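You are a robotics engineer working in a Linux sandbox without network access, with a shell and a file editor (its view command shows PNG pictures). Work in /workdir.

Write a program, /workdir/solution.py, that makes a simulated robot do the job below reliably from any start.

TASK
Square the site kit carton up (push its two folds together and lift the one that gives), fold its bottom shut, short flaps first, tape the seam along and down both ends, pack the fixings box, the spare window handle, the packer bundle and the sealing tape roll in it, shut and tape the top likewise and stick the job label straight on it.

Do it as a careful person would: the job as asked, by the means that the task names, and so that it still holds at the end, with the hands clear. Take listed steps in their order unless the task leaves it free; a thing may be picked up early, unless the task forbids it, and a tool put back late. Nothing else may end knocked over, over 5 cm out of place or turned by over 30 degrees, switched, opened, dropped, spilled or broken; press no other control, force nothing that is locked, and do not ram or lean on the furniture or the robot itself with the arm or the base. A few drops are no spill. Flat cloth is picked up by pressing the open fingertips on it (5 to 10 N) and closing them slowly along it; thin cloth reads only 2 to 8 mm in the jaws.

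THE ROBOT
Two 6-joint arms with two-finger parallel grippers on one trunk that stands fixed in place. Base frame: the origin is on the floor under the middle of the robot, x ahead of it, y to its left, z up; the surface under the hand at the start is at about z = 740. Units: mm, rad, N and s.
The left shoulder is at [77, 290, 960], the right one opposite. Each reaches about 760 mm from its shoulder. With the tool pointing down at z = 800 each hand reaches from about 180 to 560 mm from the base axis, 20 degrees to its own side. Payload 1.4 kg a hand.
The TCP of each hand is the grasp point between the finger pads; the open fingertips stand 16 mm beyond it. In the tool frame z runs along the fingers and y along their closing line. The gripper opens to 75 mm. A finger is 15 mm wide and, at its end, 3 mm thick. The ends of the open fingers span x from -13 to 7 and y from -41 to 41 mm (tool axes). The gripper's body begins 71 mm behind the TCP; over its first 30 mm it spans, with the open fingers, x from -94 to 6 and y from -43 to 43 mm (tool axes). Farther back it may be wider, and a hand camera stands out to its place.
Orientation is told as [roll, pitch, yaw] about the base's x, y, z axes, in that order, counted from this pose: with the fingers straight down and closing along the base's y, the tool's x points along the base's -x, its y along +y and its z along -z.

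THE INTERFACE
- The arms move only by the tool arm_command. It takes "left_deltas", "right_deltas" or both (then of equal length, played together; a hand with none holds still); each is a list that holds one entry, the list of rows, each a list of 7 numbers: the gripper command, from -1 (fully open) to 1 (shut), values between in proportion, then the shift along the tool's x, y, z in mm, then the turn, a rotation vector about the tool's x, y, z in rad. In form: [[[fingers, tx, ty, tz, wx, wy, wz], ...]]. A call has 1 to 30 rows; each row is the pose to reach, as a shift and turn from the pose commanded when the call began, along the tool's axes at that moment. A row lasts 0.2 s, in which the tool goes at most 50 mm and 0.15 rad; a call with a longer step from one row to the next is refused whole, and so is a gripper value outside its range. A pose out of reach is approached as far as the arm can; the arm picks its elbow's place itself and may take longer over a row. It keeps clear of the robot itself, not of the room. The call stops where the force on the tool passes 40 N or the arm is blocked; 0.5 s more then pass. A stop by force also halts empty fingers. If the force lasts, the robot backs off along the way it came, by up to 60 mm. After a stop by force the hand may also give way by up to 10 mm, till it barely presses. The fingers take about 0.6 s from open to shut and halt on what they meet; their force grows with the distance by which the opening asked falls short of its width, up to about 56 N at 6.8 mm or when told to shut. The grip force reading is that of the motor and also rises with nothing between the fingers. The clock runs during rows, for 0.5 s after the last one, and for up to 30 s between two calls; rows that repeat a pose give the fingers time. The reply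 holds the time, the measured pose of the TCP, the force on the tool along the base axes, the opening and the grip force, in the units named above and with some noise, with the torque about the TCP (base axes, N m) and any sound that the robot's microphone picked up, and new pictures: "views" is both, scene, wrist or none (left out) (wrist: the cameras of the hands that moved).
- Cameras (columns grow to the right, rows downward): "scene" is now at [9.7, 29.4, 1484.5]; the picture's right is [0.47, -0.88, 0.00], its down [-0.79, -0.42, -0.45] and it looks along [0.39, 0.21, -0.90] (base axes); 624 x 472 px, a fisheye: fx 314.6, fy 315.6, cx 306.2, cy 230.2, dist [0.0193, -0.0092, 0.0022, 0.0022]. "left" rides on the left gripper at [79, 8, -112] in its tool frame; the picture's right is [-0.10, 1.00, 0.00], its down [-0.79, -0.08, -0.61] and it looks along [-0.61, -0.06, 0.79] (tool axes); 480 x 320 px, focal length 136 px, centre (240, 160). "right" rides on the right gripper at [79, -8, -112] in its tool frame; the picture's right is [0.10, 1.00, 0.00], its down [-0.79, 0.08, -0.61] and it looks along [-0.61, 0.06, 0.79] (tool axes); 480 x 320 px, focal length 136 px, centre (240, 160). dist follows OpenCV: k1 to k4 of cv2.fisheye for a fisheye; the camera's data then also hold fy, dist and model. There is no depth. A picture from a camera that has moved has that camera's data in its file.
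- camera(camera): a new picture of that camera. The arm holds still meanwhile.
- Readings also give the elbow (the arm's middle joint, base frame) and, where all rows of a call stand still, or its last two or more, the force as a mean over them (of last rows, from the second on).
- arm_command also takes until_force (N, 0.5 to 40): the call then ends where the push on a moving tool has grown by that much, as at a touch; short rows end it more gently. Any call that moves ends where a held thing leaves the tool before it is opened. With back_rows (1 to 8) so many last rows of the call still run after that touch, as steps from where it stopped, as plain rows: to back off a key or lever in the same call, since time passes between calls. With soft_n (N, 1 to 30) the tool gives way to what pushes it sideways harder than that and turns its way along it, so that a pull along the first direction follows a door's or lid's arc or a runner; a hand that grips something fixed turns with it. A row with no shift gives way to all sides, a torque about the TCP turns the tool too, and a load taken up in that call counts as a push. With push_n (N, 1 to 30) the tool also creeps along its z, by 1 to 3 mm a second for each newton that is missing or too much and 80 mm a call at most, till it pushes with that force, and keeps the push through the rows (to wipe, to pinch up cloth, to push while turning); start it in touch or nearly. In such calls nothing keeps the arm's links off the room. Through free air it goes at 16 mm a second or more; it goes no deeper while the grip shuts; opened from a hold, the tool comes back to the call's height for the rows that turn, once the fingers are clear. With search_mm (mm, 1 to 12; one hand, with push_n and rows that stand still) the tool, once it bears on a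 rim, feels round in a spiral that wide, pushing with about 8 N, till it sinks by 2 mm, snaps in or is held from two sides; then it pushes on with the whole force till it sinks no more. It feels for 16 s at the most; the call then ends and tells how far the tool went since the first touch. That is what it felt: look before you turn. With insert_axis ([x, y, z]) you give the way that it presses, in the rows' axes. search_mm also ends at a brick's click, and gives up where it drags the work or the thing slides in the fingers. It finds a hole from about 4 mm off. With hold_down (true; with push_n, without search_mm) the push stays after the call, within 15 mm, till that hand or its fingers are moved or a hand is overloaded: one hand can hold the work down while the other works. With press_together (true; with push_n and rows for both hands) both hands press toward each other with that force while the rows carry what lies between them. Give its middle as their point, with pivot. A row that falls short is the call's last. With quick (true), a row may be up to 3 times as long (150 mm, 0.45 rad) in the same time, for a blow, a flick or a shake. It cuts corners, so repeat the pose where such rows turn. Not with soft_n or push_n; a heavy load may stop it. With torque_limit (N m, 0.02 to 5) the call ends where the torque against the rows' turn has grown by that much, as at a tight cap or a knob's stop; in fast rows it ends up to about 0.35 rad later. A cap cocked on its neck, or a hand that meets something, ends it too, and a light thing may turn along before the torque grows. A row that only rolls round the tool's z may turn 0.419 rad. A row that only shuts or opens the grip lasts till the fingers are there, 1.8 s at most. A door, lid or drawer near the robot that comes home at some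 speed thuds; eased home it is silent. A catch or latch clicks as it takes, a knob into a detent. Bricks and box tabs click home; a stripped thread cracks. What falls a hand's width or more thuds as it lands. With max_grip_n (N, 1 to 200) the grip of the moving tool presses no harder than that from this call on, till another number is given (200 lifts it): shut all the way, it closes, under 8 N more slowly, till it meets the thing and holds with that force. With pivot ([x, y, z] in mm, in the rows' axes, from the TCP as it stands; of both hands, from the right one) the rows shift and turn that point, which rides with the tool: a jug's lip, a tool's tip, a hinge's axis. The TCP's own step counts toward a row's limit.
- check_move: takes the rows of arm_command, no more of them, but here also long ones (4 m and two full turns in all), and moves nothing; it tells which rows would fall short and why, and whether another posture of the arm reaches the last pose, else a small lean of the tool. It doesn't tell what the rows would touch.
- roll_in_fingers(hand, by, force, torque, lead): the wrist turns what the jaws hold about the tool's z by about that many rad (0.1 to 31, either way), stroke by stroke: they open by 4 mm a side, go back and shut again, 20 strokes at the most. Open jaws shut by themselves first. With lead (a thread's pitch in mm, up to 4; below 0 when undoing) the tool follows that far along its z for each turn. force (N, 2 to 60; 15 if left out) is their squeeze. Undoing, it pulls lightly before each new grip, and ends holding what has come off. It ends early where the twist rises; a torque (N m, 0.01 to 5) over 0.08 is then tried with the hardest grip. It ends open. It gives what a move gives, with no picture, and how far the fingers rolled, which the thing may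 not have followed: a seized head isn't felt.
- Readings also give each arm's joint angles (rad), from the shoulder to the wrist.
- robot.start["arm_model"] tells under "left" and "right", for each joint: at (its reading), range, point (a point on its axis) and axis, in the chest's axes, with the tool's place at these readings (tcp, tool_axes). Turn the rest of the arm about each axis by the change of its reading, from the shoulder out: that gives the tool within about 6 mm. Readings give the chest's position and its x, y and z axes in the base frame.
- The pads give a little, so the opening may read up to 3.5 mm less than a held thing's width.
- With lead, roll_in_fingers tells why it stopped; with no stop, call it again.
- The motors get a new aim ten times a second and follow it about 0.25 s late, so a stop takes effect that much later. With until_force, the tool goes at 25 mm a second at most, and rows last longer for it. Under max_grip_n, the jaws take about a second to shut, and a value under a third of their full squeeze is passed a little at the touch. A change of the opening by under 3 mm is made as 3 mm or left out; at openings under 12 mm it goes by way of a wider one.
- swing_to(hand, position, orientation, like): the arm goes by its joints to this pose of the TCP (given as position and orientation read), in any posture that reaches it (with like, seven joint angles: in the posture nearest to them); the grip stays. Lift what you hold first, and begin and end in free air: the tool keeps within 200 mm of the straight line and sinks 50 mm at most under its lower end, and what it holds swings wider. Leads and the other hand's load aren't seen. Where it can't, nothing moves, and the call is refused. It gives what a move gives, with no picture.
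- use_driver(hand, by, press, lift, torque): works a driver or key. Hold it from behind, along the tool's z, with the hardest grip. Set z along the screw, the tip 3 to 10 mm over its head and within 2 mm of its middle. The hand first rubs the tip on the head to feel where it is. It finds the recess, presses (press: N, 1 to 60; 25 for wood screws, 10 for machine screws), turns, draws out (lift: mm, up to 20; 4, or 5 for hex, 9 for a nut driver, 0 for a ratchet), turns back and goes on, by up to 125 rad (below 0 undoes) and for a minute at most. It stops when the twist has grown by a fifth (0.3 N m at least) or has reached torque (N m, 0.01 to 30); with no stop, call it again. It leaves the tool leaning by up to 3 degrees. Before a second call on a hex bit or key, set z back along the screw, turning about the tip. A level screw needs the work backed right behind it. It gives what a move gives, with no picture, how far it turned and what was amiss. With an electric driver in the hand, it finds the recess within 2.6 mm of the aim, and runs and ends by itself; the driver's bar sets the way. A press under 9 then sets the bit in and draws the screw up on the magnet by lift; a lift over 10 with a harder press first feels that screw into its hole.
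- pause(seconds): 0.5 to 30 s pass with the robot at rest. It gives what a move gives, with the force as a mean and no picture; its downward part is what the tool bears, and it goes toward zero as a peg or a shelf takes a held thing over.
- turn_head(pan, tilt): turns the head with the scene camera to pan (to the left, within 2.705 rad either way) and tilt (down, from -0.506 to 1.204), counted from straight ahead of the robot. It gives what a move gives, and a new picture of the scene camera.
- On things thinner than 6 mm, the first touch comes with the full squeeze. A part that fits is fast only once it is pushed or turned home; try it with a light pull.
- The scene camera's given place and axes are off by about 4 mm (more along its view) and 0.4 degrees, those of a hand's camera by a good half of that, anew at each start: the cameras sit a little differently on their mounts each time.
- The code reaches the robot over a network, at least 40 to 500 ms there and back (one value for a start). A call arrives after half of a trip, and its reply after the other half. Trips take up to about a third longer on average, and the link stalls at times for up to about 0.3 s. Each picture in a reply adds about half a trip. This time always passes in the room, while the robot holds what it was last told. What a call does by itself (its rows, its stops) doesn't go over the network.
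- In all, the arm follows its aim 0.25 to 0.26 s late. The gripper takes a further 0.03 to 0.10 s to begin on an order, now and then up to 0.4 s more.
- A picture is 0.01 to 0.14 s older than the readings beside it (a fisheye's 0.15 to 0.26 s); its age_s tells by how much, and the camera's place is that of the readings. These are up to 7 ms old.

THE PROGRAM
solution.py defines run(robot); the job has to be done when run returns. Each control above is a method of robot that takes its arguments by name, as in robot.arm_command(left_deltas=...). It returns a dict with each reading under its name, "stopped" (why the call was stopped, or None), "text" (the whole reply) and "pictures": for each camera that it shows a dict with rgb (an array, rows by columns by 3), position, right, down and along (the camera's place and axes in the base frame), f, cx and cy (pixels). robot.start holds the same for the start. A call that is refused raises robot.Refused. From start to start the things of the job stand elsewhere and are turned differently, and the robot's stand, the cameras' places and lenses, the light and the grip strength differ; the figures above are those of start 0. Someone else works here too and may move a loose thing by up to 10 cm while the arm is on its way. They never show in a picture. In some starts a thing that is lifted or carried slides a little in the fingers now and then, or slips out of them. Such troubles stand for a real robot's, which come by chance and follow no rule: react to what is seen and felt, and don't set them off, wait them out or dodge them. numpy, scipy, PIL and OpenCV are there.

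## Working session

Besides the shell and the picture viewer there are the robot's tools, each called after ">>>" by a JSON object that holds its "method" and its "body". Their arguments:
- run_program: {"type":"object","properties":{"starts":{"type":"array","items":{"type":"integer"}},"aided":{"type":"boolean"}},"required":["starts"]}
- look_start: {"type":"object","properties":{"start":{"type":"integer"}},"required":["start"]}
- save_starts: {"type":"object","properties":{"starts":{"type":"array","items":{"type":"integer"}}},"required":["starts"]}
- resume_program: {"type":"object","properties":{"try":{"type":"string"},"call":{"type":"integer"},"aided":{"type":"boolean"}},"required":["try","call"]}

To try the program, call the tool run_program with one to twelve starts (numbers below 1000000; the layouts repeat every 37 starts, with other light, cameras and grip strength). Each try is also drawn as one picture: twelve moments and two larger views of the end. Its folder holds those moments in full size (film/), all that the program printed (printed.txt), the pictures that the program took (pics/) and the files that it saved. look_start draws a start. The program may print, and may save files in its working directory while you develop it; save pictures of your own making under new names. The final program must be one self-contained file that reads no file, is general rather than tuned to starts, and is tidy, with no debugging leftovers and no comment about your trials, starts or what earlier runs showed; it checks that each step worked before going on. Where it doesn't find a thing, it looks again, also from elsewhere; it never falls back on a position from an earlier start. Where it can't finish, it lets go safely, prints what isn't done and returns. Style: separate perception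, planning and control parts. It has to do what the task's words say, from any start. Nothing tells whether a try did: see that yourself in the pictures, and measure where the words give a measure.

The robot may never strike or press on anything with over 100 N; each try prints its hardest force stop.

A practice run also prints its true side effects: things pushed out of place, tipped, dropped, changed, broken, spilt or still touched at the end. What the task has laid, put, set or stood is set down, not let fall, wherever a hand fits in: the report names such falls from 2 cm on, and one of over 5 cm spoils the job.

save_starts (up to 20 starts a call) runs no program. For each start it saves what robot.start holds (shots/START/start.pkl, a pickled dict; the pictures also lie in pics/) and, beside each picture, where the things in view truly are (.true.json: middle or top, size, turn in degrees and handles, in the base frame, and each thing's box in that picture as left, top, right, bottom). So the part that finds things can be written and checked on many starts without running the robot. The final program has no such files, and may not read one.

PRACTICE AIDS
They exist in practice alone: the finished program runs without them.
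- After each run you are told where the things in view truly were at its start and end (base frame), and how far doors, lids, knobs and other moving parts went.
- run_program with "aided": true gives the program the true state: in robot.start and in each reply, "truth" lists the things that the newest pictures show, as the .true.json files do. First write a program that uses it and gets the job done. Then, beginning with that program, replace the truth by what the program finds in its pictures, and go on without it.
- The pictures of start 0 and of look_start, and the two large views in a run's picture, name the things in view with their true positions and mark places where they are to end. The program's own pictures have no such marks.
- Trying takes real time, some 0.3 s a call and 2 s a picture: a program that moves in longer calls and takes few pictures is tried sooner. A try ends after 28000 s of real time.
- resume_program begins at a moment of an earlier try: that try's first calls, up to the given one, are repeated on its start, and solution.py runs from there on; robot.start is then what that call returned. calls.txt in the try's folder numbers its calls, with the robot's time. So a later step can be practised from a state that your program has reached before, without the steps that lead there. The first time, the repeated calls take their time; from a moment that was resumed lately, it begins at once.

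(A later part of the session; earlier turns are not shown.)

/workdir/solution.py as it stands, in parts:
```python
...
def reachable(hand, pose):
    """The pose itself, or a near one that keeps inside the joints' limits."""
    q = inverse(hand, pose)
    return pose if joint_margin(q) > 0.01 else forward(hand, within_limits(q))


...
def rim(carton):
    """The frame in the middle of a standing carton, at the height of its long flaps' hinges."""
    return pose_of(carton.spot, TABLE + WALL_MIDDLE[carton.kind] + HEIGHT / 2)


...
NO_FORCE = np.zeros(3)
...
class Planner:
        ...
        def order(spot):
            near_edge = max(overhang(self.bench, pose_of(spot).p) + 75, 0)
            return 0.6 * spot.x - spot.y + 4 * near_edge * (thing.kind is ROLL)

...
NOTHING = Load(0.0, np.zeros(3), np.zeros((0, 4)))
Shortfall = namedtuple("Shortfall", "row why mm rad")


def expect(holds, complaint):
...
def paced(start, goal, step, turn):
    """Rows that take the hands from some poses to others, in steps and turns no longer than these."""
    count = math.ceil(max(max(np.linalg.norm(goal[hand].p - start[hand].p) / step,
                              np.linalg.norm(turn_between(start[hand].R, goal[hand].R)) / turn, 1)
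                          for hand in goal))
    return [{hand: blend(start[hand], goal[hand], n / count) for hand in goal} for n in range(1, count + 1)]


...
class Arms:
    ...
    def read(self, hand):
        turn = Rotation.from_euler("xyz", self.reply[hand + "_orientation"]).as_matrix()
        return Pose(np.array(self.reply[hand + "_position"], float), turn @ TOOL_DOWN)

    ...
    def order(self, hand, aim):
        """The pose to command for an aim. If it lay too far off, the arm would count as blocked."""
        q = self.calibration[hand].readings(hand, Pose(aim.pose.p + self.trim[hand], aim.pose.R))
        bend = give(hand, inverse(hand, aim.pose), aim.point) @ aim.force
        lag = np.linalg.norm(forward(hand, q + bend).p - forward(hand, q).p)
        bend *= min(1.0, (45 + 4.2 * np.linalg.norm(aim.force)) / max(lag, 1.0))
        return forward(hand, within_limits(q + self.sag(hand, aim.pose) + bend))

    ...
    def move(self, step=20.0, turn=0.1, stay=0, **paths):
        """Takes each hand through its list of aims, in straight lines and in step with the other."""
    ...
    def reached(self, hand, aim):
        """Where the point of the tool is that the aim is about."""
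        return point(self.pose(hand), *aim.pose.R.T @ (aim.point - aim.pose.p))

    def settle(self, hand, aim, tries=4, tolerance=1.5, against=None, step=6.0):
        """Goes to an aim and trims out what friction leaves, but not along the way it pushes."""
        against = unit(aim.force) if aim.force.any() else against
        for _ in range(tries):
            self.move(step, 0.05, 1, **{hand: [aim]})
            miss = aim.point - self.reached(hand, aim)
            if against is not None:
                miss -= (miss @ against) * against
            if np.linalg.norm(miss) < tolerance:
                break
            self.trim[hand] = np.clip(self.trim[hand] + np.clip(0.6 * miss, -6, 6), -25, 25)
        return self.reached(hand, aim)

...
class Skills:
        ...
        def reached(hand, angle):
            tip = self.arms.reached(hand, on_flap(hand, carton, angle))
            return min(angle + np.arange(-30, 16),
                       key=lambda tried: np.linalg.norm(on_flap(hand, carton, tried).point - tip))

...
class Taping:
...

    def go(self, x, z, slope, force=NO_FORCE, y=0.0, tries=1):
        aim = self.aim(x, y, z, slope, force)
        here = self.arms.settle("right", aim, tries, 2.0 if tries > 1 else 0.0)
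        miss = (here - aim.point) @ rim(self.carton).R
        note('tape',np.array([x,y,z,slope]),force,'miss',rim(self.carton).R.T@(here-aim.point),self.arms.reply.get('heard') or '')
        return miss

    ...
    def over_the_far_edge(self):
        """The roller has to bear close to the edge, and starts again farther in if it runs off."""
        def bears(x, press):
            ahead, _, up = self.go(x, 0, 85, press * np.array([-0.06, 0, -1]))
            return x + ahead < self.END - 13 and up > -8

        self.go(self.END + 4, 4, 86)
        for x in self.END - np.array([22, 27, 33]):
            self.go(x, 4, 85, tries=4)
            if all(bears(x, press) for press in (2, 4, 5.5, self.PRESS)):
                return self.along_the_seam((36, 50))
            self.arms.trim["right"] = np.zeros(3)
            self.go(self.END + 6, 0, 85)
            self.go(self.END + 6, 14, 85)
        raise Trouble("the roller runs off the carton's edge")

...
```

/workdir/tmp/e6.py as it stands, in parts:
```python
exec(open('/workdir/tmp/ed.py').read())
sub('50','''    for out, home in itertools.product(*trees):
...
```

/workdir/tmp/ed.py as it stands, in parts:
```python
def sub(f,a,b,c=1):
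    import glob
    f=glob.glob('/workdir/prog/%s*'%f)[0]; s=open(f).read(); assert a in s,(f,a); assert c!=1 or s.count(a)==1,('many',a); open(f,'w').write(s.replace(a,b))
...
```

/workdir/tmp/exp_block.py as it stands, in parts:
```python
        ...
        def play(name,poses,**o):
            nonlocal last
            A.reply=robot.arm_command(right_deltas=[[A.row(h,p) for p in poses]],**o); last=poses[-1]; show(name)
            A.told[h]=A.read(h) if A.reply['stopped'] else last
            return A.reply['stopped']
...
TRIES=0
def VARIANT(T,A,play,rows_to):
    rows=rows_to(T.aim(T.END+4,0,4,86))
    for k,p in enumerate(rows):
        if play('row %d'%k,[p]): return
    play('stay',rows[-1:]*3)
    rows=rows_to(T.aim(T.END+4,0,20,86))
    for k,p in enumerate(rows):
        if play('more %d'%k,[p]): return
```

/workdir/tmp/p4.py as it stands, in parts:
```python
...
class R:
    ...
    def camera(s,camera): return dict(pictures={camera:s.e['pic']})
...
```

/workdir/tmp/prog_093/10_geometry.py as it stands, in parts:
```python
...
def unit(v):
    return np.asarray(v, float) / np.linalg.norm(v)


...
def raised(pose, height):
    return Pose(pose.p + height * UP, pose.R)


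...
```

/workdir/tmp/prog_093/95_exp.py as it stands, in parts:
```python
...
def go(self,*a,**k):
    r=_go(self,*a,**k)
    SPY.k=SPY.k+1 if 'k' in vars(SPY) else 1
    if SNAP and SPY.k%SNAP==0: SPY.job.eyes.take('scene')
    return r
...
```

```bash
cd /workdir && cat tmp/ed.py && cat > tmp/e1.py <<'E'
exec(open('tmp/ed.py').read())
sub('60','''    def settle(self, hand, aim, tries=4, tolerance=1.5, against=None, step=6.0):
        """Goes to an aim and trims out what friction leaves, but not along the way it pushes."""
        against = unit(aim.force) if aim.force.any() else against
        for _ in range(tries):
            self.move(step, 0.05, 1, **{hand: [aim]})
''','''    def strain_toward(self, hand, aim):
        """Goes to an aim, but upward only while the hand keeps up, or it would count as blocked."""
        goal = self.order(hand, aim)
        for row in paced(self.told, {hand: goal}, 5.0, 0.05):
            spare = max(self.told[hand].p[2], self.read(hand).p[2] + MOST_LAG) - row[hand].p[2]
            self.play([{hand: reachable(hand, raised(row[hand], min(spare, 0.0)))}])
        self.trim[hand][2] += self.told[hand].p[2] - goal.p[2]

    def settle(self, hand, aim, tries=4, tolerance=1.5, against=None, step=6.0, tethered=False):
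        """Goes to an aim and trims out what friction leaves, but not along the way it pushes."""
        against = unit(aim.force) if aim.force.any() else against
        for _ in range(tries):
            if tethered:
                self.strain_toward(hand, aim)
            else:
                self.move(step, 0.05, 1, **{hand: [aim]})
''')
sub('60','''Shortfall = namedtuple("Shortfall", "row why mm rad")
''','''Shortfall = namedtuple("Shortfall", "row why mm rad")
MOST_LAG = 61.0
''')
sub('65','''    def go(self, x, z, slope, force=NO_FORCE, y=0.0, tries=1):
        aim = self.aim(x, y, z, slope, force)
        here = self.arms.settle("right", aim, tries, 2.0 if tries > 1 else 0.0)
''','''    def go(self, x, z, slope, force=NO_FORCE, y=0.0, tries=1, tethered=False):
        aim = self.aim(x, y, z, slope, force)
        here = self.arms.settle("right", aim, tries, 2.0 if tries > 1 else 0.0, tethered=tethered)
''')
sub('65','''        self.go(self.END + 4, 4, 86)
        for x in self.END - np.array([22, 27, 33]):
            self.go(x, 4, 85, tries=4)
''','''        self.go(self.END + 4, 4, 86, tethered=True)
        for x in self.END - np.array([22, 27, 33]):
            self.go(x, 4, 85, tries=4, tethered=True)
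''')
sub('65','''            self.go(self.END + 6, 0, 85)
            self.go(self.END + 6, 14, 85)
''','''            self.go(self.END + 6, 0, 85, tethered=True)
            self.go(self.END + 6, 14, 85, tethered=True)
''')
E
python3 tmp/e1.py; grep -n "def raised" -A3 prog/10_geometry.py; grep -n "def above" -A5 prog/*.py
python3 - <<'P'
s=open('/workdir/tmp/exp_block.py').read()
s=s[:s.index('def VARIANT')]+'''def VARIANT(T,A,play,rows_to):
    o=A.robot.arm_command
    def ac(**k):
        r=o(**k); A.reply=r
        if 'right_deltas' in k: print('  ',(r['stopped'] or '')[:50],'roller',((A.reached('right',T.aim(T.END,0,0,88))-T.aim(T.END,0,0,88).point)@rim(T.carton).R).round(1),'trim',A.trim['right'].round(1))
        return r
    A.robot.arm_command=ac
    T.over_the_far_edge()
    A.robot.camera(camera='scene')
'''
open('/workdir/tmp/exp_block.py','w').write(s)
P
./build.sh dev 20 093_start563 13; cat tmp/st563.py tmp/exp_block.py >> solution.py; cat prog/90_dev.py prog/95_exp.py
```

```text
def sub(f,a,b,c=1):
    import glob
    f=glob.glob('/workdir/prog/%s*'%f)[0]; s=open(f).read(); assert a in s,(f,a); assert c!=1 or s.count(a)==1,('many',a); open(f,'w').write(s.replace(a,b))
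def cut(f,a,b,new=''):
    import glob
    f=glob.glob('/workdir/prog/%s*'%f)[0]; s=open(f).read(); i=s.index(a); j=s.index(b,i+1) if b else len(s); open(f,'w').write(s[:i]+new+s[j:])
98:def raised(pose, height):
99-    return Pose(pose.p + height * UP, pose.R)
100-
101-
prog/45_moves.py:265:def above(pose, height):
prog/45_moves.py-266-    """Over a pose. Low down, leaning jaws back off so that what lies between them stays clear.
prog/45_moves.py-267-    High up, a tool that points straight down is pitched out to spare the wrist."""
prog/45_moves.py-268-    if height <= HOVER:
prog/45_moves.py-269-        way = UP - pose.R[2, 1] * pose.R[:, 1]
prog/45_moves.py-270-        return Pose(pose.p + height * way / way[2], pose.R)
import pickle, traceback, time
np.set_printoptions(precision=1, suppress=True, linewidth=170)
ALLKINDS={k:v for k,v in list(globals().items()) if isinstance(v,Kind)}
def plain(x):
    if isinstance(x,Kind): return ('#kind',[k for k,v in ALLKINDS.items() if v is x][0])
    if isinstance(x,tuple) and hasattr(x,'_fields'): return ('#nt',type(x).__name__,[plain(v) for v in x])
    if isinstance(x,Camera): return ('#cam',plain(x.pose),x.focal,x.centre,x.distortion)
    if isinstance(x,dict): return {k:plain(v) for k,v in x.items() if k not in ('pictures','robot','arms','eyes','skills','arm_model','text')}
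    if isinstance(x,(list,tuple)): return type(x)(plain(v) for v in x)
    return x
def fancy(x):
    if isinstance(x,tuple) and len(x) and isinstance(x[0],str) and x[0][:1]=='#':
        if x[0]=='#kind': return ALLKINDS[x[1]]
        if x[0]=='#cam': return Camera(fancy(x[1]),*x[2:])
        return globals()[x[1]](*[fancy(v) for v in x[2]])
    if isinstance(x,dict): return {k:fancy(v) for k,v in x.items()}
    if isinstance(x,(list,tuple)): return type(x)(fancy(v) for v in x)
    return x
class Spy:
    def __init__(s,robot): s.r=robot; s.start=robot.start; s.Refused=robot.Refused; s.n=0; s.T={}; s.calls=[]; s.pics=[]; s.notes=[]; s.job=None; s.raw=None
    def __getattr__(s,name):
        def call(**k):
            r=getattr(s.r,name)(**k); s.n+=1; s.raw=r
            for t in r.get('truth') or []: s.T[t['name'].replace('site kit carton ','')]=t
            if 'left_position' in r:
                import sys; f=sys._getframe(1); st=[]
                while f: st.append('%s:%d'%(f.f_code.co_name,f.f_lineno)); f=f.f_back
                s.calls.append(dict(told=s.job and plain(dict(s.job.arms.told)),n=s.n,name=name,stack=st[:8],reply=plain({a:b for a,b in r.items() if a!='truth'})))
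            return r
        return call
SPY=None
def note(*a):
    SPY.notes.append('#%d '%SPY.n+' '.join('%.2f'%x if isinstance(x,float) else str(x) for x in a))
def say(*a): note(*a); print(SPY.notes[-1])
_take=Eyes.take
def take(self,name):
    p,g=_take(self,name); j=SPY.job
    flush()
    SPY.pics.append(dict(n=SPY.n,cam=name,png=cv2.imencode('.png',np.asarray(SPY.raw['pictures'][name]['rgb'],np.uint8),[cv2.IMWRITE_PNG_COMPRESSION,1])[1],picture=p,given=plain(g),things=plain(j.things),bench=plain(j.bench),truth=SPY.raw.get('truth'),step=SPY.step,q={h:self.arms.joints(h) for h in SIDE},read=plain({h:self.arms.read(h) for h in SIDE}),cal=plain(self.arms.calibration)))
    return p,g
Eyes.take=take
def state(job): return plain(dict(job=vars(job),A=vars(job.arms),E=vars(job.eyes),n=SPY.n,T=SPY.T))
def flush():
    while SPY.pics:
        e=SPY.pics.pop()
        with open('pics.bin','ab') as f: pickle.dump(dict(e,picture=None,camera=plain(e['picture'].camera),balls=e['picture'].arms,tint=e['picture'].tint),f)
def dump():
    flush(); pickle.dump(dict(calls=SPY.calls,notes=SPY.notes),open('log.pkl','wb')); open('notes.txt','w').write('\n'.join(SPY.notes)+'\n')
def run(robot):
    global SPY
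    SPY=Spy(robot); job=SPY.job=Job(SPY); at=None; SPY.step=''
    if RESUME:
        d=fancy(pickle.loads(RESUME)); vars(job).update(d['job']); vars(job.arms).update(d['A']); vars(job.eyes).update(d['E']); SPY.n=d['n']; SPY.T=d['T']; at=d['at']; job.eyes.bench=job.bench
    try:
        for k,(name,step) in enumerate(dev_steps(job)):
            if at is not None and k<=at: continue
            SPY.step=name; t0=time.process_time(); job.attempt(step,TRIES); note('== %d %s'%(k,name),'cpu',time.process_time()-t0,'clock',job.arms.reply['clock'])
            try: pickle.dump(dict(state(job),at=k),open('ck_%d.pkl'%k,'wb'))
            except Exception as e: say('no checkpoint',repr(e))
            if STOP is not None and k>=STOP: break
        say('ended after',k,name)
    except Exception as e:
        say('FAILED in',k,name,repr(e)); note(traceback.format_exc()); print(traceback.format_exc().splitlines()[-3])
    finally: dump()
TRIES=3
def dev_steps(job): return job.steps()
_follow=Skills.follow
def follow(self,paths,step=6.0,stay=0):
    n=max(len(p) for p in paths.values())
    if SPY.step not in FILM or n<7 or n>15: return _follow(self,paths,step,stay)
    for k in range(0,n,2):
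        m=_follow(self,{h:p[min(k,len(p)-1):k+2] for h,p in paths.items()},step,stay if k>=n-2 else 0)
        SPY.job.eyes.take('scene')
    return m
Skills.follow=follow
FILM=[]
_go=Taping.go
def go(self,*a,**k):
    r=_go(self,*a,**k)
    SPY.k=SPY.k+1 if 'k' in vars(SPY) else 1
    if SNAP and SPY.k%SNAP==0: SPY.job.eyes.take('scene')
    return r
Taping.go=go
SNAP=6

_bend=Skills.bend_flaps
def bend(self,on_flap,*a):
    f=self.follow; k=[0]
    def fo(*a,**kw):
        r=f(*a,**kw); k[0]+=1
        if BSNAP and k[0]%BSNAP==0: SPY.job.eyes.take('scene')
        return r
    self.follow=fo
    try: return _bend(self,on_flap,*a)
    finally: del self.follow
Skills.bend_flaps=bend
BSNAP=3runs/093_start563 call 711
```

>>> {"method": "resume_program", "body": {"try": "093_start563", "call": 786}}

```text
start 563: the program ran to its end; ended at 2029 s after 25 calls; force stops 0; side effects: site carton back top is still touched; site carton front top is still touched; site gun is still touched; picture: runs/097_start563/film.png
truly, at the start (base frame, mm): site kit carton middle [397.0, -279.0, 742.0], turned -66.0 degrees; fixings box middle [409.0, -76.0, 756.0], turned -4.0 degrees; site kit carton inside top [359.0, -296.0, 818.0], turned -66.0 degrees; spare window handle middle [449.0, 60.0, 749.0], turned 95.0 degrees; packer bundle middle [594.0, 82.0, 752.0], turned -109.0 degrees; sealing tape roll middle [363.0, 79.0, 750.0], turned -78.0 degrees; job label middle [550.0, -71.0, 815.0], turned -103.0 degrees; site kit carton left bottom flap middle [308.0, -280.0, 748.0], turned to 0.0 degrees (shut 90.0, open 0.0); site kit carton front bottom flap middle [318.0, -314.0, 742.0], turned to 0.0 degrees (shut 90.0, open 0.0); site kit carton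 left wall middle [383.0, -247.0, 748.0], turned to 2.0 degrees (shut 90.0, open 0.0); site kit carton left top flap middle [459.0, -214.0, 748.0], turned to 0.0 degrees (shut 90.0, open 0.0); site kit carton front top flap middle [477.0, -244.0, 742.0], turned to 0.0 degrees (shut 90.0, open 0.0); site kit carton back bottom flap middle [379.0, -451.0, 751.0], turned to 0.0 degrees (shut 90.0, open 0.0); site kit carton back wall middle [458.0, -416.0, 751.0], turned to 178.0 degrees (shut 90.0, open 0.0); site kit carton back top flap middle [537.0, -382.0, 751.0], turned to 0.0 degrees (shut 90.0, open 0.0); label feeder middle [575.0, -76.0, 777.0], turned -103.0 degrees
truly, at the end (base frame, mm): site kit carton middle [398.0, 46.0, 790.0], turned 162.0 degrees; job label middle [550.0, -71.0, 815.0], turned -103.0 degrees; site kit carton back top flap middle [434.0, 156.0, 838.0], turned to 89.7 degrees (shut 90.0, open 0.0); site kit carton front top flap middle [410.0, 82.0, 838.0], turned to 90.3 degrees (shut 90.0, open 0.0); site kit carton right top flap middle [352.0, 143.0, 834.0], turned to 90.0 degrees (shut 90.0, open 0.0); red tape gun middle [525.0, 78.0, 999.0], turned -9.0 degrees; site kit carton back wall middle [446.0, 192.0, 790.0], turned to 90.5 degrees (shut 90.0, open 0.0); site kit carton right wall middle [316.0, 155.0, 790.0], turned to 89.5 degrees (shut 90.0, open 0.0); label feeder middle [575.0, -76.0, 777.0], turned -103.0 degrees
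truly, parts that move: site kit carton left bottom flap turns from 90 (shut) to 0 (open) degrees: 0 at the start, 0 to 0 on the way, 0 at the end; site kit carton front bottom flap turns from 90 (shut) to 0 (open) degrees: 0 at the start, 0 to 0 on the way, 0 at the end; site kit carton left wall turns from 90 (shut) to 0 (open) degrees: 2 at the start, 2 to 2 on the way, 2 at the end; site kit carton left top flap turns from 90 (shut) to 0 (open) degrees: 0 at the start, 0 to 0 on the way, 0 at the end; site kit carton front top flap turns from 90 (shut) to 0 (open) degrees: 0 at the start, 0 to 90.3 on the way, 90.3 at the end; site kit carton back bottom flap turns from 90 (shut) to 0 (open) degrees: 0 at the start, 0 to 0 on the way, 0 at the end; site kit carton back wall turns from 90 (shut) to 0 (open) degrees: 178 at the start, 90.5 to 178 on the way, 90.5 at the end; site kit carton back top flap turns from 90 (shut) to 0 (open) degrees: 0 at the start, 0 to 89.7 on the way, 89.7 at the end
trim [-10.   -0.9   5.6]
start |  | roller [ -4.7  -5.  -18.6] F [2.1, -1.1, -6.1] lag [-22.9  18.   43.8] dq [0.03, -0.04, -0.03, -0.02, -0.08, 0.07] 
    roller [ -4.3  -4.5 -15.3] trim [-10.   -0.9   5.6]
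    roller [ -4.1  -4.3 -14.2] trim [-10.   -0.9   5.6]
    roller [-7.3 -1.  -7.8] trim [-10.   -0.9   5.6]
    roller [-9.9  0.6 -5.1] trim [-10.   -0.9   5.6]
    roller [-10.1   1.7  -3.8] trim [-10.   -0.9   5.6]
    roller [-10.3   1.8  -3. ] trim [-10.   -0.9   5.6]
    roller [-11.6   0.5   0.2] trim [-10.   -0.9   5.6]
    roller [-11.2  -0.4   0.8] trim [-10.   -0.9   5.6]
    roller [-8.4 -0.8  1.1] trim [-10.   -0.9   5.6]
    roller [-2.6  2.4  3.6] trim [-10.   -0.9   5.6]
    roller [-4.6  1.6  8.7] trim [-6.7 -3.6 -0.4]
    roller [-10.4   1.    7.3] trim [-6.7 -3.6 -0.4]
    roller [-13.9   0.2   7.8] trim [-6.7 -3.6 -0.4]
    roller [-17.5   1.    7.2] trim [-6.7 -3.6 -0.4]
    roller [-22.5   0.1   7.1] trim [-6.7 -3.6 -0.4]
    roller [-21.9   0.9   6.6] trim [-6.4 -3.7 -2.3]
    roller [-21.9   0.7   5.6] trim [-6.6 -4.2 -3.9]
    roller [-22.2   0.    0.1] trim [-6.6 -4.2 -3.9]
    roller [-22.9  -0.2  -1.4] trim [-6.5 -4.3 -3.9]
    roller [-23.5  -0.9  -2.1] trim [-6.  -4.3 -3.9]
    roller [-23.8  -0.5  -2.9] trim [-5. -4. -4.]
    roller [-26.5  -1.5  -2.7] trim [-4.  -4.1 -4. ]
    roller [-44.3  -1.   -2.6] trim [-9.1 -1.4 -4. ]
#736 ended after 14 exp
```

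```bash
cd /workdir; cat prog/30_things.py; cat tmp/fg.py
```

```text
# --------------------------------------------------------------------------------------
# Models of the things
# --------------------------------------------------------------------------------------

Solid = namedtuple("Solid", "colour points")  # convex
Kind = namedtuple("Kind", "name build yaws")  # build(*angles) gives its solids

ANY_WAY, EITHER_END, ROUND, FACING = range(-180, 180, 10), range(-110, 70, 10), (0,), (-6, 0, 6)

LENGTH, WIDTH, HEIGHT, FLAP, CARD = 220.0, 150.0, 96.0, 74.5, 3.5
SHORT_HINGE = 44.0  # above the middle of the walls
FEEDER_HEIGHT = 75.0
LABEL_LENGTH, LABEL_WIDTH = 114.0, 76.0


def prism(colour, outline, low, high):
    return Solid(colour, np.array([(x, y, z) for x, y in outline for z in (low, high)], float))


def cuboid(colour, xs, ys, zs):
    return prism(colour, list(itertools.product(xs, ys)), *zs)


def drum(colour, x, y, radius, zs):
    outline = [(x + radius * cos(a), y + radius * sin(a)) for a in range(0, 360, 20)]
    return prism(colour, outline, *zs)


def rigid(name, yaws, *solids):
    return Kind(name, lambda: solids, yaws)


def folds(angle):
    """The four folds of the lying carton, from the one that stays to the one that gives."""
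    rise = WIDTH * np.array([cos(angle), 0.0, sin(angle)])
    stays, below = np.array([-LENGTH / 2, 0, CARD]), np.array([LENGTH / 2, 0, CARD])
    return stays, stays + rise, below, below + rise


def lying_carton(angle):
    outward = np.array([(-1, 0, -1), (-1, 0, 1), (1, 0, -1), (1, 0, 1)]) * [sin(angle), 0, 1] * CARD
    return [Solid("warm", np.array([fold + (0, end * (HEIGHT / 2 + FLAP), 0)
                                    for fold in folds(angle) + outward for end in (-1, 1)]))]


def flap_axes(end, angle):
    """Along a flap and out of its outer face; the flap stands on the wall that faces `end`."""
    return cos(angle) * UP - sin(angle) * end, cos(angle) * end + sin(angle) * UP


def standing_carton(middle, *angles):
    """Walls with their middle at that height; flaps on the +x, -x, +y and -y wall."""
    solids = [cuboid("warm", (-TO_END, TO_END), (-TO_SIDE, TO_SIDE), (0, middle + HEIGHT / 2))]
    for facing, angle in zip((0, 180, 90, 270), angles):
        end, across = heading(facing), heading(facing + 90)
        out, up, wide = ((LENGTH / 2, SHORT_HINGE, WIDTH / 2 - 2) if facing % 180 == 0
                         else (WIDTH / 2, HEIGHT / 2, LENGTH / 2))
        along, face = flap_axes(end, angle)
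        hinge = out * end + (middle + up) * UP
        solids.append(Solid("warm", hinge + (CORNERS + (1, 0, 1))
                            @ np.array([FLAP / 2 * along, wide * across, CARD / 2 * face])))
    return solids


TO_FLAP_EDGES, TO_SHUT_FACE = HEIGHT / 2 + FLAP + 1.5, HEIGHT / 2 + CARD  # from the walls' middle
TO_END, TO_SIDE = LENGTH / 2 + CARD, WIDTH / 2 + CARD
LYING = Kind("carton", lying_carton, ANY_WAY)
UPSIDE_DOWN = Kind("carton", functools.partial(standing_carton, TO_FLAP_EDGES), EITHER_END)
ON_END = rigid("carton", range(-90, 90, 10),
               cuboid("warm", (-TO_FLAP_EDGES, TO_SHUT_FACE), (-TO_SIDE, TO_SIDE), (0, 2 * TO_END)))
UPRIGHT = Kind("carton", functools.partial(standing_carton, TO_SHUT_FACE), EITHER_END)
WALL_MIDDLE = {UPSIDE_DOWN: TO_FLAP_EDGES, UPRIGHT: TO_SHUT_FACE}
OPEN, SHUT = (0.0,) * 4, (90.0,) * 4

FIXINGS = rigid("fixings box", EITHER_END, cuboid("warm", (-55, 55), (-25, 25), (0, 32)))
HANDLE = rigid("window handle", ANY_WAY,
               cuboid("warm", (-71, -7), (10, 20), (0, 18)),
               cuboid("warm", (-46, -31), (-6, 10), (2, 16)),
               prism("warm", [(-48, -5), (-47, -19), (60, -11), (71, -5), (58, 1)], 0, 18))
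BUNDLE = rigid("packer bundle", EITHER_END, cuboid("green", (-50, 50), (-14.5, 14.5), (0, 24)))
ROLL = rigid("sealing tape roll", ROUND, drum("dark", 0, 0, 27, (0, 20)))
CONTENTS = (FIXINGS, HANDLE, BUNDLE, ROLL)
GUN = rigid("tape gun", ANY_WAY,
            cuboid("red", (-153, -28), (-28, -5), (14, 44)),
            drum("warm", 31.5, 7, 55, (5, 55)),
            drum("dark", 141.5, -50.5, 12, (4, 56)))
FEEDER = rigid("label feeder", ANY_WAY,
               cuboid("dark", (-23, 84), (-59, 59), (0, FEEDER_HEIGHT - 1)),
               cuboid("white", (-LABEL_LENGTH / 2, LABEL_LENGTH / 2),
                      (-LABEL_WIDTH / 2, LABEL_WIDTH / 2), (FEEDER_HEIGHT - 1, FEEDER_HEIGHT)))
LEAFLET = rigid("leaflet", FACING,
                cuboid("white", (-96, 96), (-210, 210), (0, 3)),
                *(Solid("white", np.array([(0.513 * z - 96 + thick, y, z) for z in heights
                                           for y in (-210, 210) for thick in (0, 4)]))
                  for heights in itertools.pairwise((0, 45, 95, 160, 265))))
BENCH_DEPTH, BENCH_WIDTH = 691.0, 1329.0
BENCH = rigid("bench", FACING, cuboid("bench", (-BENCH_DEPTH / 2, BENCH_DEPTH / 2),
                                   (-BENCH_WIDTH / 2, BENCH_WIDTH / 2), (-0.1, 0)))


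class Thing(namedtuple("Thing", "kind spot angles", defaults=[()])):
    """A thing at its place on the bench, with the angles of its folds if it has any."""

    @property
    def frame(self):
        return pose_of(self.spot)

    def solids(self):
        p, R = self.frame
        return [Solid(colour, p + points @ R.T) for colour, points in self.kind.build(*self.angles)]

    def boxes(self):
        return [block(self.frame, points.min(0), points.max(0))
                for _, points in self.kind.build(*self.angles)]

    def balls(self):
        return np.vstack([fill(box, 25.0) for box in self.boxes()])

    def moved(self, spot):
        return self._replace(spot=spot)


def rim(carton):
    """The frame in the middle of a standing carton, at the height of its long flaps' hinges."""
    return pose_of(carton.spot, TABLE + WALL_MIDDLE[carton.kind] + HEIGHT / 2)


def is_flat(thing):
    return thing.kind is LYING and thing.angles[0] < 12


def is_square(carton):
    return carton.kind is not LYING or carton.angles[0] > 84


def uncreased(carton):
    """The sides whose long flaps still stand straight."""
    return [side for side, angle in zip((1, -1), carton.angles[2:]) if angle < 11]


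def skewed(thing):
    """The lying tube with its walls leaning otherwise under the same top."""
    angles = (45.0, 60.0, 75.0, 90.0, 110.0) if thing.kind is LYING and not is_flat(thing) else ()
    return [Thing(LYING, Spot(*point(thing.frame, WIDTH * (cos(thing.angles[0]) - cos(angle)), 0, 0)[:2],
                              thing.spot.yaw), (angle,)) for angle in angles]


def reshaped(thing):
    """The other shapes that a carton may have taken: it may be skewed or toppled, and its long
    flaps, once creased, may stand otherwise."""
    pairs = [*itertools.product(*((0.0, 25.0, 53.0) if angle > 11 else (0.0,) for angle in thing.angles[2:]))]
    pairs += [] if uncreased(thing) else [SHUT[2:]]
    if thing.kind is LYING or thing.kind is UPSIDE_DOWN and max(thing.angles) < 11:
        return [Thing(UPSIDE_DOWN, thing.spot, OPEN),
                *(Thing(LYING, thing.spot, (angle,)) for angle in (2.0, 35.0, 90.0))]
    return [thing._replace(angles=(*thing.angles[:2], *pair)) for pair in pairs if thing.angles]


def open_walls(carton):
    """The walls of the upright carton with their open flaps, as boxes."""
    top = TO_SHUT_FACE + TO_FLAP_EDGES
    return [block(carton.frame, s * np.array(low), s * np.array(high) + top * UP) for s in (-1, 1)
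            for low, high in (((LENGTH / 2, -TO_SIDE, 0), (TO_END, TO_SIDE, 0)),
                              ((-TO_END, WIDTH / 2, 0), (TO_END, TO_SIDE, 0)))]


def overhang(bench, points):
    """How far points lie beyond the bench's green top; below 0 inside it."""
    local = np.abs((points - bench.frame.p) @ bench.frame.R)
    return np.maximum(local[..., 0] - BENCH_DEPTH / 2, local[..., 1] - BENCH_WIDTH / 2)
exec(open('/workdir/tmp/h3.py').read())
ims=[]
for r,c in (('082_start357',None),('084_start411',None),('092_start526',(505,-565))):
    P=[e for e in PICS(r) if e['cam']=='scene'][-6:]
    e=P[0]
    for e in P[-3:]:
        print(r,e['n'],fancy(e['camera']).pose.R[:,2].round(2))
    e=P[-1]; ims.append(e['rgb'])
save(ims,3)
```

```bash
cd /workdir && sed -n 1,330p prog/40_camera.py
```

```text
# --------------------------------------------------------------------------------------
# Perception
# --------------------------------------------------------------------------------------

class Camera:
    """A pinhole or fisheye camera at a place in the base frame."""

    def __init__(self, pose, focal, centre, distortion=None):
        self.pose, self.focal, self.centre = pose, np.array(focal, float), np.array(centre, float)
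        self.distortion = distortion

    @classmethod
    def of(cls, picture):
        axes = np.array([picture["right"], picture["down"], picture["along"]], float).T
        u, _, v = np.linalg.svd(axes)
        return cls(Pose(np.array(picture["position"], float), u @ v),
                   (picture["f"], picture.get("fy", picture["f"])), (picture["cx"], picture["cy"]),
                   tuple(picture["dist"]) if picture.get("model") == "fisheye" else None)

    def at(self, pose):
        return Camera(pose, self.focal, self.centre, self.distortion)

    def project(self, points):
        local = (points - self.pose.p) @ self.pose.R
        if not self.distortion:
            return local[..., :2] / np.maximum(local[..., 2:], 1e-3) * self.focal + self.centre
        r = np.maximum(np.linalg.norm(local[..., :2], axis=-1, keepdims=True), 1e-9)
        angle = np.arctan2(r, local[..., 2:])
        bent = angle * np.polyval([*self.distortion[::-1], 1.0], angle ** 2)
        return local[..., :2] * bent / r * self.focal + self.centre


def ramp(value, low, high):
    return (value - low) / (high - low)


def least(*values):
    return functools.reduce(np.minimum, values)


def sample(image, pixels):
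    flat = np.clip(pixels, -1e4, 1e4).astype(np.float32).reshape(-1, pixels.shape[-2], 2)
    values = cv2.remap(image, flat, None, cv2.INTER_LINEAR, borderMode=cv2.BORDER_REPLICATE)
    return values.reshape(pixels.shape[:-1] + image.shape[2:])


def level_grid(xs, ys, z):
    x, y = np.meshgrid(xs, ys, indexing="ij")
    return np.stack([x, y, np.full(x.shape, z)], axis=-1)


class Picture:
    """A picture, its camera, the balls that stand for the arms, and how well each pixel
    matches each of the colours that things have, judged against the bench's own green."""

    def __init__(self, rgb, camera, arms, tint, bench):
        self.rgb = cv2.GaussianBlur(np.asarray(rgb, np.float32), (0, 0), 0.6)
        self.camera, self.arms, self.bench = camera, arms, bench
        self.tint = self.bench_tint(tint)
        r, g, b = np.moveaxis(self.rgb / self.tint, 2, 0)
        self.light = (r + g + b) / 3
        dim = np.clip(self.light, 0.25, 1.0)
        warm, purple = (r - b) / (0.4 + 0.6 * dim), (r + b - 2 * g) / dim
        self.colours = {  # 0 or less where it is not that colour, 1 or more where it surely is
            "warm": ramp(warm - 0.3 * np.maximum(self.light - 1.1, 0), 0.05, 0.19),
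            "red": ramp((r - g) / (0.4 + 0.6 * dim), 0.25, 0.5),
            "green": least(ramp(-purple * dim, 0.05, 0.22), ramp(g - r, -0.02, 0.03)),
            "dark": least(ramp(6 * purple - self.light - 2 * warm, -0.68, -0.33),
                          ramp(warm, 0.25, 0.15), ramp(self.light, 1.15, 1.02)),
            "white": least(ramp(self.light, 0.92, 1.12), ramp(purple, 0.005, 0.055),
                           ramp(warm - purple, 0.15, 0.08)),
            "bench": least(ramp(np.abs(warm), 0.15, 0.06), ramp(np.abs(purple), 0.11, 0.04),
                           ramp(self.light, 0.3, 0.45))}

    def bench_tint(self, otherwise):
        """The commonest greenish colour where the bench is."""
        points = level_grid(np.arange(300, 760, 8), np.arange(-760, 400, 8), TABLE).reshape(-1, 3)
        points = points[self.shows(points)]
        if len(points) > 100:
            seen = sample(self.rgb, self.camera.project(points)) + 1
            hue = np.log(seen[:, [0, 2]] / seen[:, 1:2])
            likely = (hue[:, 0] < 0.04) & (hue.sum(1) < -0.02) & (hue[:, 0] > -0.3) & (seen[:, 1] > 60)
            if likely.sum() > 100:
                seen, hue = seen[likely], hue[likely]
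                tried = hue[::len(hue) // 100]
                common = tried[(cdist(tried, hue) < 0.025).sum(1).argmax()]
                return np.median(seen[np.linalg.norm(hue - common, axis=1) < 0.04], axis=0)
        return np.median(self.rgb, axis=(0, 1)) + 1 if otherwise is None else otherwise

    def shows(self, points):
        """Which points are in the picture and not behind an arm."""
        pixels = self.camera.project(points)
        inside = np.all((pixels > 3) & (pixels < np.array(self.rgb.shape[1::-1]) - 4), axis=-1)
        rays, centres = points - self.camera.pose.p, self.arms[:, :3] - self.camera.pose.p
        far = np.linalg.norm(rays, axis=-1, keepdims=True)
        along = np.clip((rays / far) @ centres.T, 0, far)
        squared = (centres ** 2).sum(1) - along * (2 * (rays / far) @ centres.T - along)
        return inside & np.all(squared > (self.arms[:, 3] + 6) ** 2, axis=-1)

    def against_bench(self, points):
        """Which points have the bench behind them. Its rim and the floor have the things' colours."""
        if self.bench is None:
            return np.ones(len(points), bool)
        eye = self.camera.pose.p
        behind = eye + (points - eye) * (eye[2] - TABLE) / np.maximum(eye[2] - points[:, 2:], 1.0)
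        return overhang(self.bench, behind) < -8


class Outline:
    """Points along the outline of some solids as a picture shows them, each between two corners."""

    def __init__(self, picture, solids, others=()):
        eye = picture.camera.pose.p
        points = np.vstack([solid.points for solid in solids])
        towards = -UP if eye[2] > points[:, 2].max() + 40 else unit(points.mean(0) - eye)
        axes = tool_axes(towards, np.array([0.6, 0.7, 0.4]))

        def flat(places):
            local = (places - eye) @ axes
            return (local[:, :2] / np.maximum(local[:, 2:], 1.0)).astype(np.float32)

        shapes = list(solids) + [s for s in others if np.all((s.points - eye) @ towards > 10)]
        hulls = [cv2.convexHull(flat(s.points), returnPoints=False)[:, 0] for s in shapes]
        firsts = np.cumsum([0] + [len(solid.points) for solid in solids])
        rows = []
        for k, (solid, hull) in enumerate(zip(solids, hulls)):
            for i, j in zip(hull + firsts[k], np.roll(hull, -1) + firsts[k]):
                seen = np.linalg.norm(cross(unit(points[i] - eye), unit(points[j] - eye)))
                count = int(seen * picture.camera.focal[0] / 2.5 + 0.7)
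                rows += [(k, i, j, (n + 0.5) / count) for n in range(count)]
        rows = np.array(rows).reshape(-1, 4)
        self.solid, self.start, self.end = rows[:, :3].T.astype(int)
        self.share = rows[:, 3:]
        places = self.places(solids)
        keep = picture.shows(places)
        pixel, on_edge = 1 / picture.camera.focal[0], flat(places)
        normals = outward(flat(points[self.end]) - flat(points[self.start]))
        far = [np.linalg.norm(s.points.mean(0) - eye) for s in shapes]
        for k, (shape, hull) in enumerate(zip(shapes, hulls)):
            alike = np.array([s.colour == shape.colour or (s.colour != "white" if k < len(solids) else
                                                         s.colour == "bench" or far[k] < far[n])
                              for n, s in enumerate(solids)])
            polygon = flat(shape.points)[hull]
            hidden = (within(polygon, on_edge, -pixel if k < len(solids) else 2 * pixel)
                      | within(polygon, on_edge + 2 * pixel * normals, pixel / 2))
            keep &= ~(alike[self.solid] & (self.solid != k) & hidden)
        self.solid, self.start, self.end, self.share = (
            part[keep] for part in (self.solid, self.start, self.end, self.share))

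    def places(self, solids, further=0.0):
        points = np.vstack([solid.points for solid in solids])
        return points[self.start] + (points[self.end] - points[self.start]) * (self.share + further)


def outward(edges):
    return edges[:, ::-1] * (1, -1) / np.maximum(np.linalg.norm(edges, axis=1)[:, None], 1e-9)


def within(polygon, points, margin):
    normals = outward(np.roll(polygon, -1, axis=0) - polygon)
    return np.all(points @ normals.T - (polygon * normals).sum(1) < margin, axis=1)


def find_edges(picture, outline, solids, camera, reach):
    """For each point of an outline: the outward normal, the pixel along it where the solid's
    colour ends, and whether it clearly does."""
    pixels = camera.project(outline.places(solids))
    normals = outward(camera.project(outline.places(solids, 0.01)) - pixels)
    steps = np.arange(-reach - 4, reach + 4.1, 0.5)
    lines = pixels[:, None] + normals[:, None] * steps[:, None]
    match = np.zeros(lines.shape[:2], np.float32)
    for k in set(outline.solid):
        mine = outline.solid == k
        match[mine] = sample(picture.colours[solids[k].colour], lines[mine])
    kernel = np.array([[1, 1, 1, 1, 1, 0.5, 0, -0.5, -1, -1, -1, -1, -1]], np.float32) / 5.5
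    fall = cv2.filter2D(np.clip(match, 0, 1), -1, kernel)
    best = (fall - 0.35 * (steps / (reach + 2)) ** 2)[:, 8:-8].argmax(axis=1) + 8
    change = np.gradient(sample(picture.rgb, lines), axis=1)
    change = (change ** 2).sum(axis=2) + 8 * ((change - change.mean(2, keepdims=True)) ** 2).sum(axis=2)
    steep, offset = change * np.maximum(-np.gradient(match, axis=1), 0) + 1e-9, steps[best]
    for _ in range(2):
        weights = steep * (np.abs(steps - offset[:, None]) < 2.1)
        offset = weights @ steps / weights.sum(1)
    return normals, pixels + normals * offset[:, None], fall[np.arange(len(best)), best] > 0.35


Fit = namedtuple("Fit", "values support points")


def fit_outlines(views, guess, spread, reaches):
    """Adjusts values, which are known to about `spread`, until outlines lie on their edges.

    Each view is a picture, a function from the values to its camera and the solids, and the
    other solids about. The support is the share of outline points that end up on an edge,
    of those where an edge can be expected to show.
    """
    guess, spread = np.array(guess, float), np.array(spread, float)
    values = guess.copy()
    for reach in reaches:
        slopes, misses, clear, counts = [], [], [], []
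        for picture, scene, others in views:
            camera, solids = scene(values)
            picture.camera = camera
            outline = Outline(picture, solids, others)
            if not len(outline.solid):
                continue
            normals, edges, found = find_edges(picture, outline, solids, camera, reach)
            counts.append(picture.against_bench(outline.places(solids)))
            offsets = []
            for change in (0, *np.diag(spread / 100)):
                camera, solids = scene(values + change)
                offsets.append(((camera.project(outline.places(solids)) - edges) * normals).sum(1))
            slopes.append((np.array(offsets[1:]) - offsets[0]).T * 100)
            misses.append(offsets[0])
            clear.append(found)
        if not misses:
            return Fit(guess, 0.0, 0)
        slopes, misses, clear = np.vstack(slopes), np.hstack(misses), np.hstack(clear)
        step = np.zeros(len(values))
        for scale in np.geomspace(reach, max(reach / 5, 0.8), 5):
            weights = clear / (1 + ((misses + slopes @ step) / scale) ** 2) ** 2 / (4 + scale ** 2)
            step = np.linalg.solve((slopes.T * weights) @ slopes + np.eye(len(step)),
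                                   (guess - values) / spread - (slopes.T * weights) @ misses)
        values, misses = values + step * spread, misses + slopes @ step
    met = clear & (np.abs(misses) < 1.6)
    count = np.sum(met | np.hstack(counts))
    return Fit(values, met.sum() / max(count, 0.65 * len(met)), count)


def solids_of(things):
    return [solid for thing in things for solid in thing.solids()]


def refine(pictures, thing, others, shift=12.0, turn=8.0):
    """The thing where the pictures show it, from a fair guess, and how well it fits there."""
    def changed(values):
        return Thing(thing.kind, Spot(*values[:3]), tuple(values[3:]))

    def scene(camera):
        return lambda values: (camera, changed(values).solids())

    fold = 2.5 if thing.kind is not LYING else 0.1 if thing.angles[0] < 5 else 8.0
    fit = fit_outlines([(p, scene(p.camera), solids_of(others)) for p in pictures],
                       [*thing.spot, *thing.angles],
                       [shift, shift, 1e-3 if thing.kind.yaws == ROUND else turn] + [fold] * len(thing.angles),
                       (9, 6, 4, 3, 3) if pictures[0].camera.distortion else (15, 9, 6, 4, 3))
    return changed(fit.values), fit


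CELL = 4.0


def cast(solids, eye, z, origin, size):
    """Masks, by colour, of the shadows that solids throw from the eye onto a level grid."""
    masks = {}
    for colour, points in solids:
        shadow = eye[:2] + (points[:, :2] - eye[:2]) * (z - eye[2]) / (points[:, 2:] - eye[2])
        hull = cv2.convexHull(np.round((shadow - origin)[:, ::-1] * 16 / CELL).astype(np.int32))
        for mask in masks.values():
            cv2.fillConvexPoly(mask, hull, 0.0, shift=4)
        cv2.fillConvexPoly(masks.setdefault(colour, np.zeros(size, np.float32)), hull, 1.0, shift=4)
    return masks


def search(picture, thing, others, radius, yaws):
    """The likeliest place of a thing within a radius: its colours, with the bench around them."""
    eye = picture.camera.pose.p
    points = np.vstack([solid.points for solid in thing.solids()])
    z, here = points[:, 2].mean(), np.array(thing.spot[:2])
    half = int((1.25 * np.linalg.norm(points[:, :2] - here, axis=1).max() + 30) / CELL)
    steps = np.arange(-half - int(radius / CELL), half + int(radius / CELL) + 1) * CELL
    grid = level_grid(here[0] + steps, here[1] + steps, z)
    taken = sum(cast(solids_of(others), eye, z, grid[0, 0, :2], grid.shape[:2]).values(),
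                np.zeros(grid.shape[:2], np.float32))
    known = picture.shows(grid) & (cv2.dilate(taken, np.ones((3, 3))) == 0)
    pixels = picture.camera.project(grid)

    def seen(colour, otherwise):
        match = np.clip(sample(picture.colours[colour], pixels), 0, 1)
        return np.where(known, match, otherwise).astype(np.float32)

    inside = {colour: seen(colour, 0.25) for colour, _ in thing.solids()}
    around = seen("bench", 0.6)
    off_bench = overhang(picture.bench, grid[half:-half, half:-half]) > 0
    best = (-1.0, None)
    for yaw in yaws:
        turned = thing.moved(thing.spot._replace(yaw=yaw))
        masks = cast(turned.solids(), eye, z, here - half * CELL, (2 * half + 1,) * 2)
        whole = sum(masks.values())
        ring = cv2.dilate(whole, np.ones((7, 7))) - cv2.dilate(whole, np.ones((3, 3)))
        score = cv2.matchTemplate(around, ring / ring.sum(), cv2.TM_CCORR)
        for colour, mask in masks.items():
            score += 1.5 * cv2.matchTemplate(inside[colour], mask / whole.sum(), cv2.TM_CCORR)
        score[off_bench] = 0
        cell = np.array(np.unravel_index(score.argmax(), score.shape))
        if score.max() > best[0]:
            best = score.max(), Spot(*(here + (cell - int(radius / CELL)) * CELL), yaw)
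    return thing.moved(best[1]), best[0] / 2.5


def fit_bench(picture):
    """The bench by its front and left rim; its known size also sets the head camera right."""
    grid = level_grid(np.arange(100, 1100, CELL), np.arange(-900, 760, CELL), TABLE)
    green = sample(picture.colours["bench"], picture.camera.project(grid)) > 0.5
    _, regions = cv2.connectedComponents(cv2.morphologyEx(green.astype(np.uint8), cv2.MORPH_OPEN,
                                                          np.ones((4, 4))), connectivity=4)
    ahead = regions[np.abs(grid[..., 1]) < 250]
    top = grid[regions == np.bincount(ahead[ahead > 0], minlength=2).argmax()]
    front, left = np.percentile(top[:, 0], 1) - 5, np.percentile(top[:, 1], 99) + 8
    camera = picture.camera

    def scene(values):
        eye = Pose(camera.pose.p + values[3] * UP, rotation([*values[4:], 0]) @ camera.pose.R)
        return camera.at(eye), Thing(BENCH, Spot(*values[:3])).solids()

    guess = [front + BENCH_DEPTH / 2, left - BENCH_WIDTH / 2, 0, 0, 0, 0]
    fit = fit_outlines([(picture, scene, [])], guess, [20, 20, 3, 7, 0.008, 0.008], (12, 8, 5, 3, 3))
    picture.camera = scene(fit.values)[0]
    return Thing(BENCH, Spot(*fit.values[:3])), fit


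def fit_hand(hand, sightings, things):
    """A hand's calibration from its pictures of known things.

    A sighting is a picture, the joint readings and the camera's pose on the tool.
    """
    def scene(camera, q, on_tool, solids):
        def seen(values):
            calibration = Calibration.of(values)
            eye = compose(compose(calibration.tool(hand, q), on_tool), calibration.mount)
```

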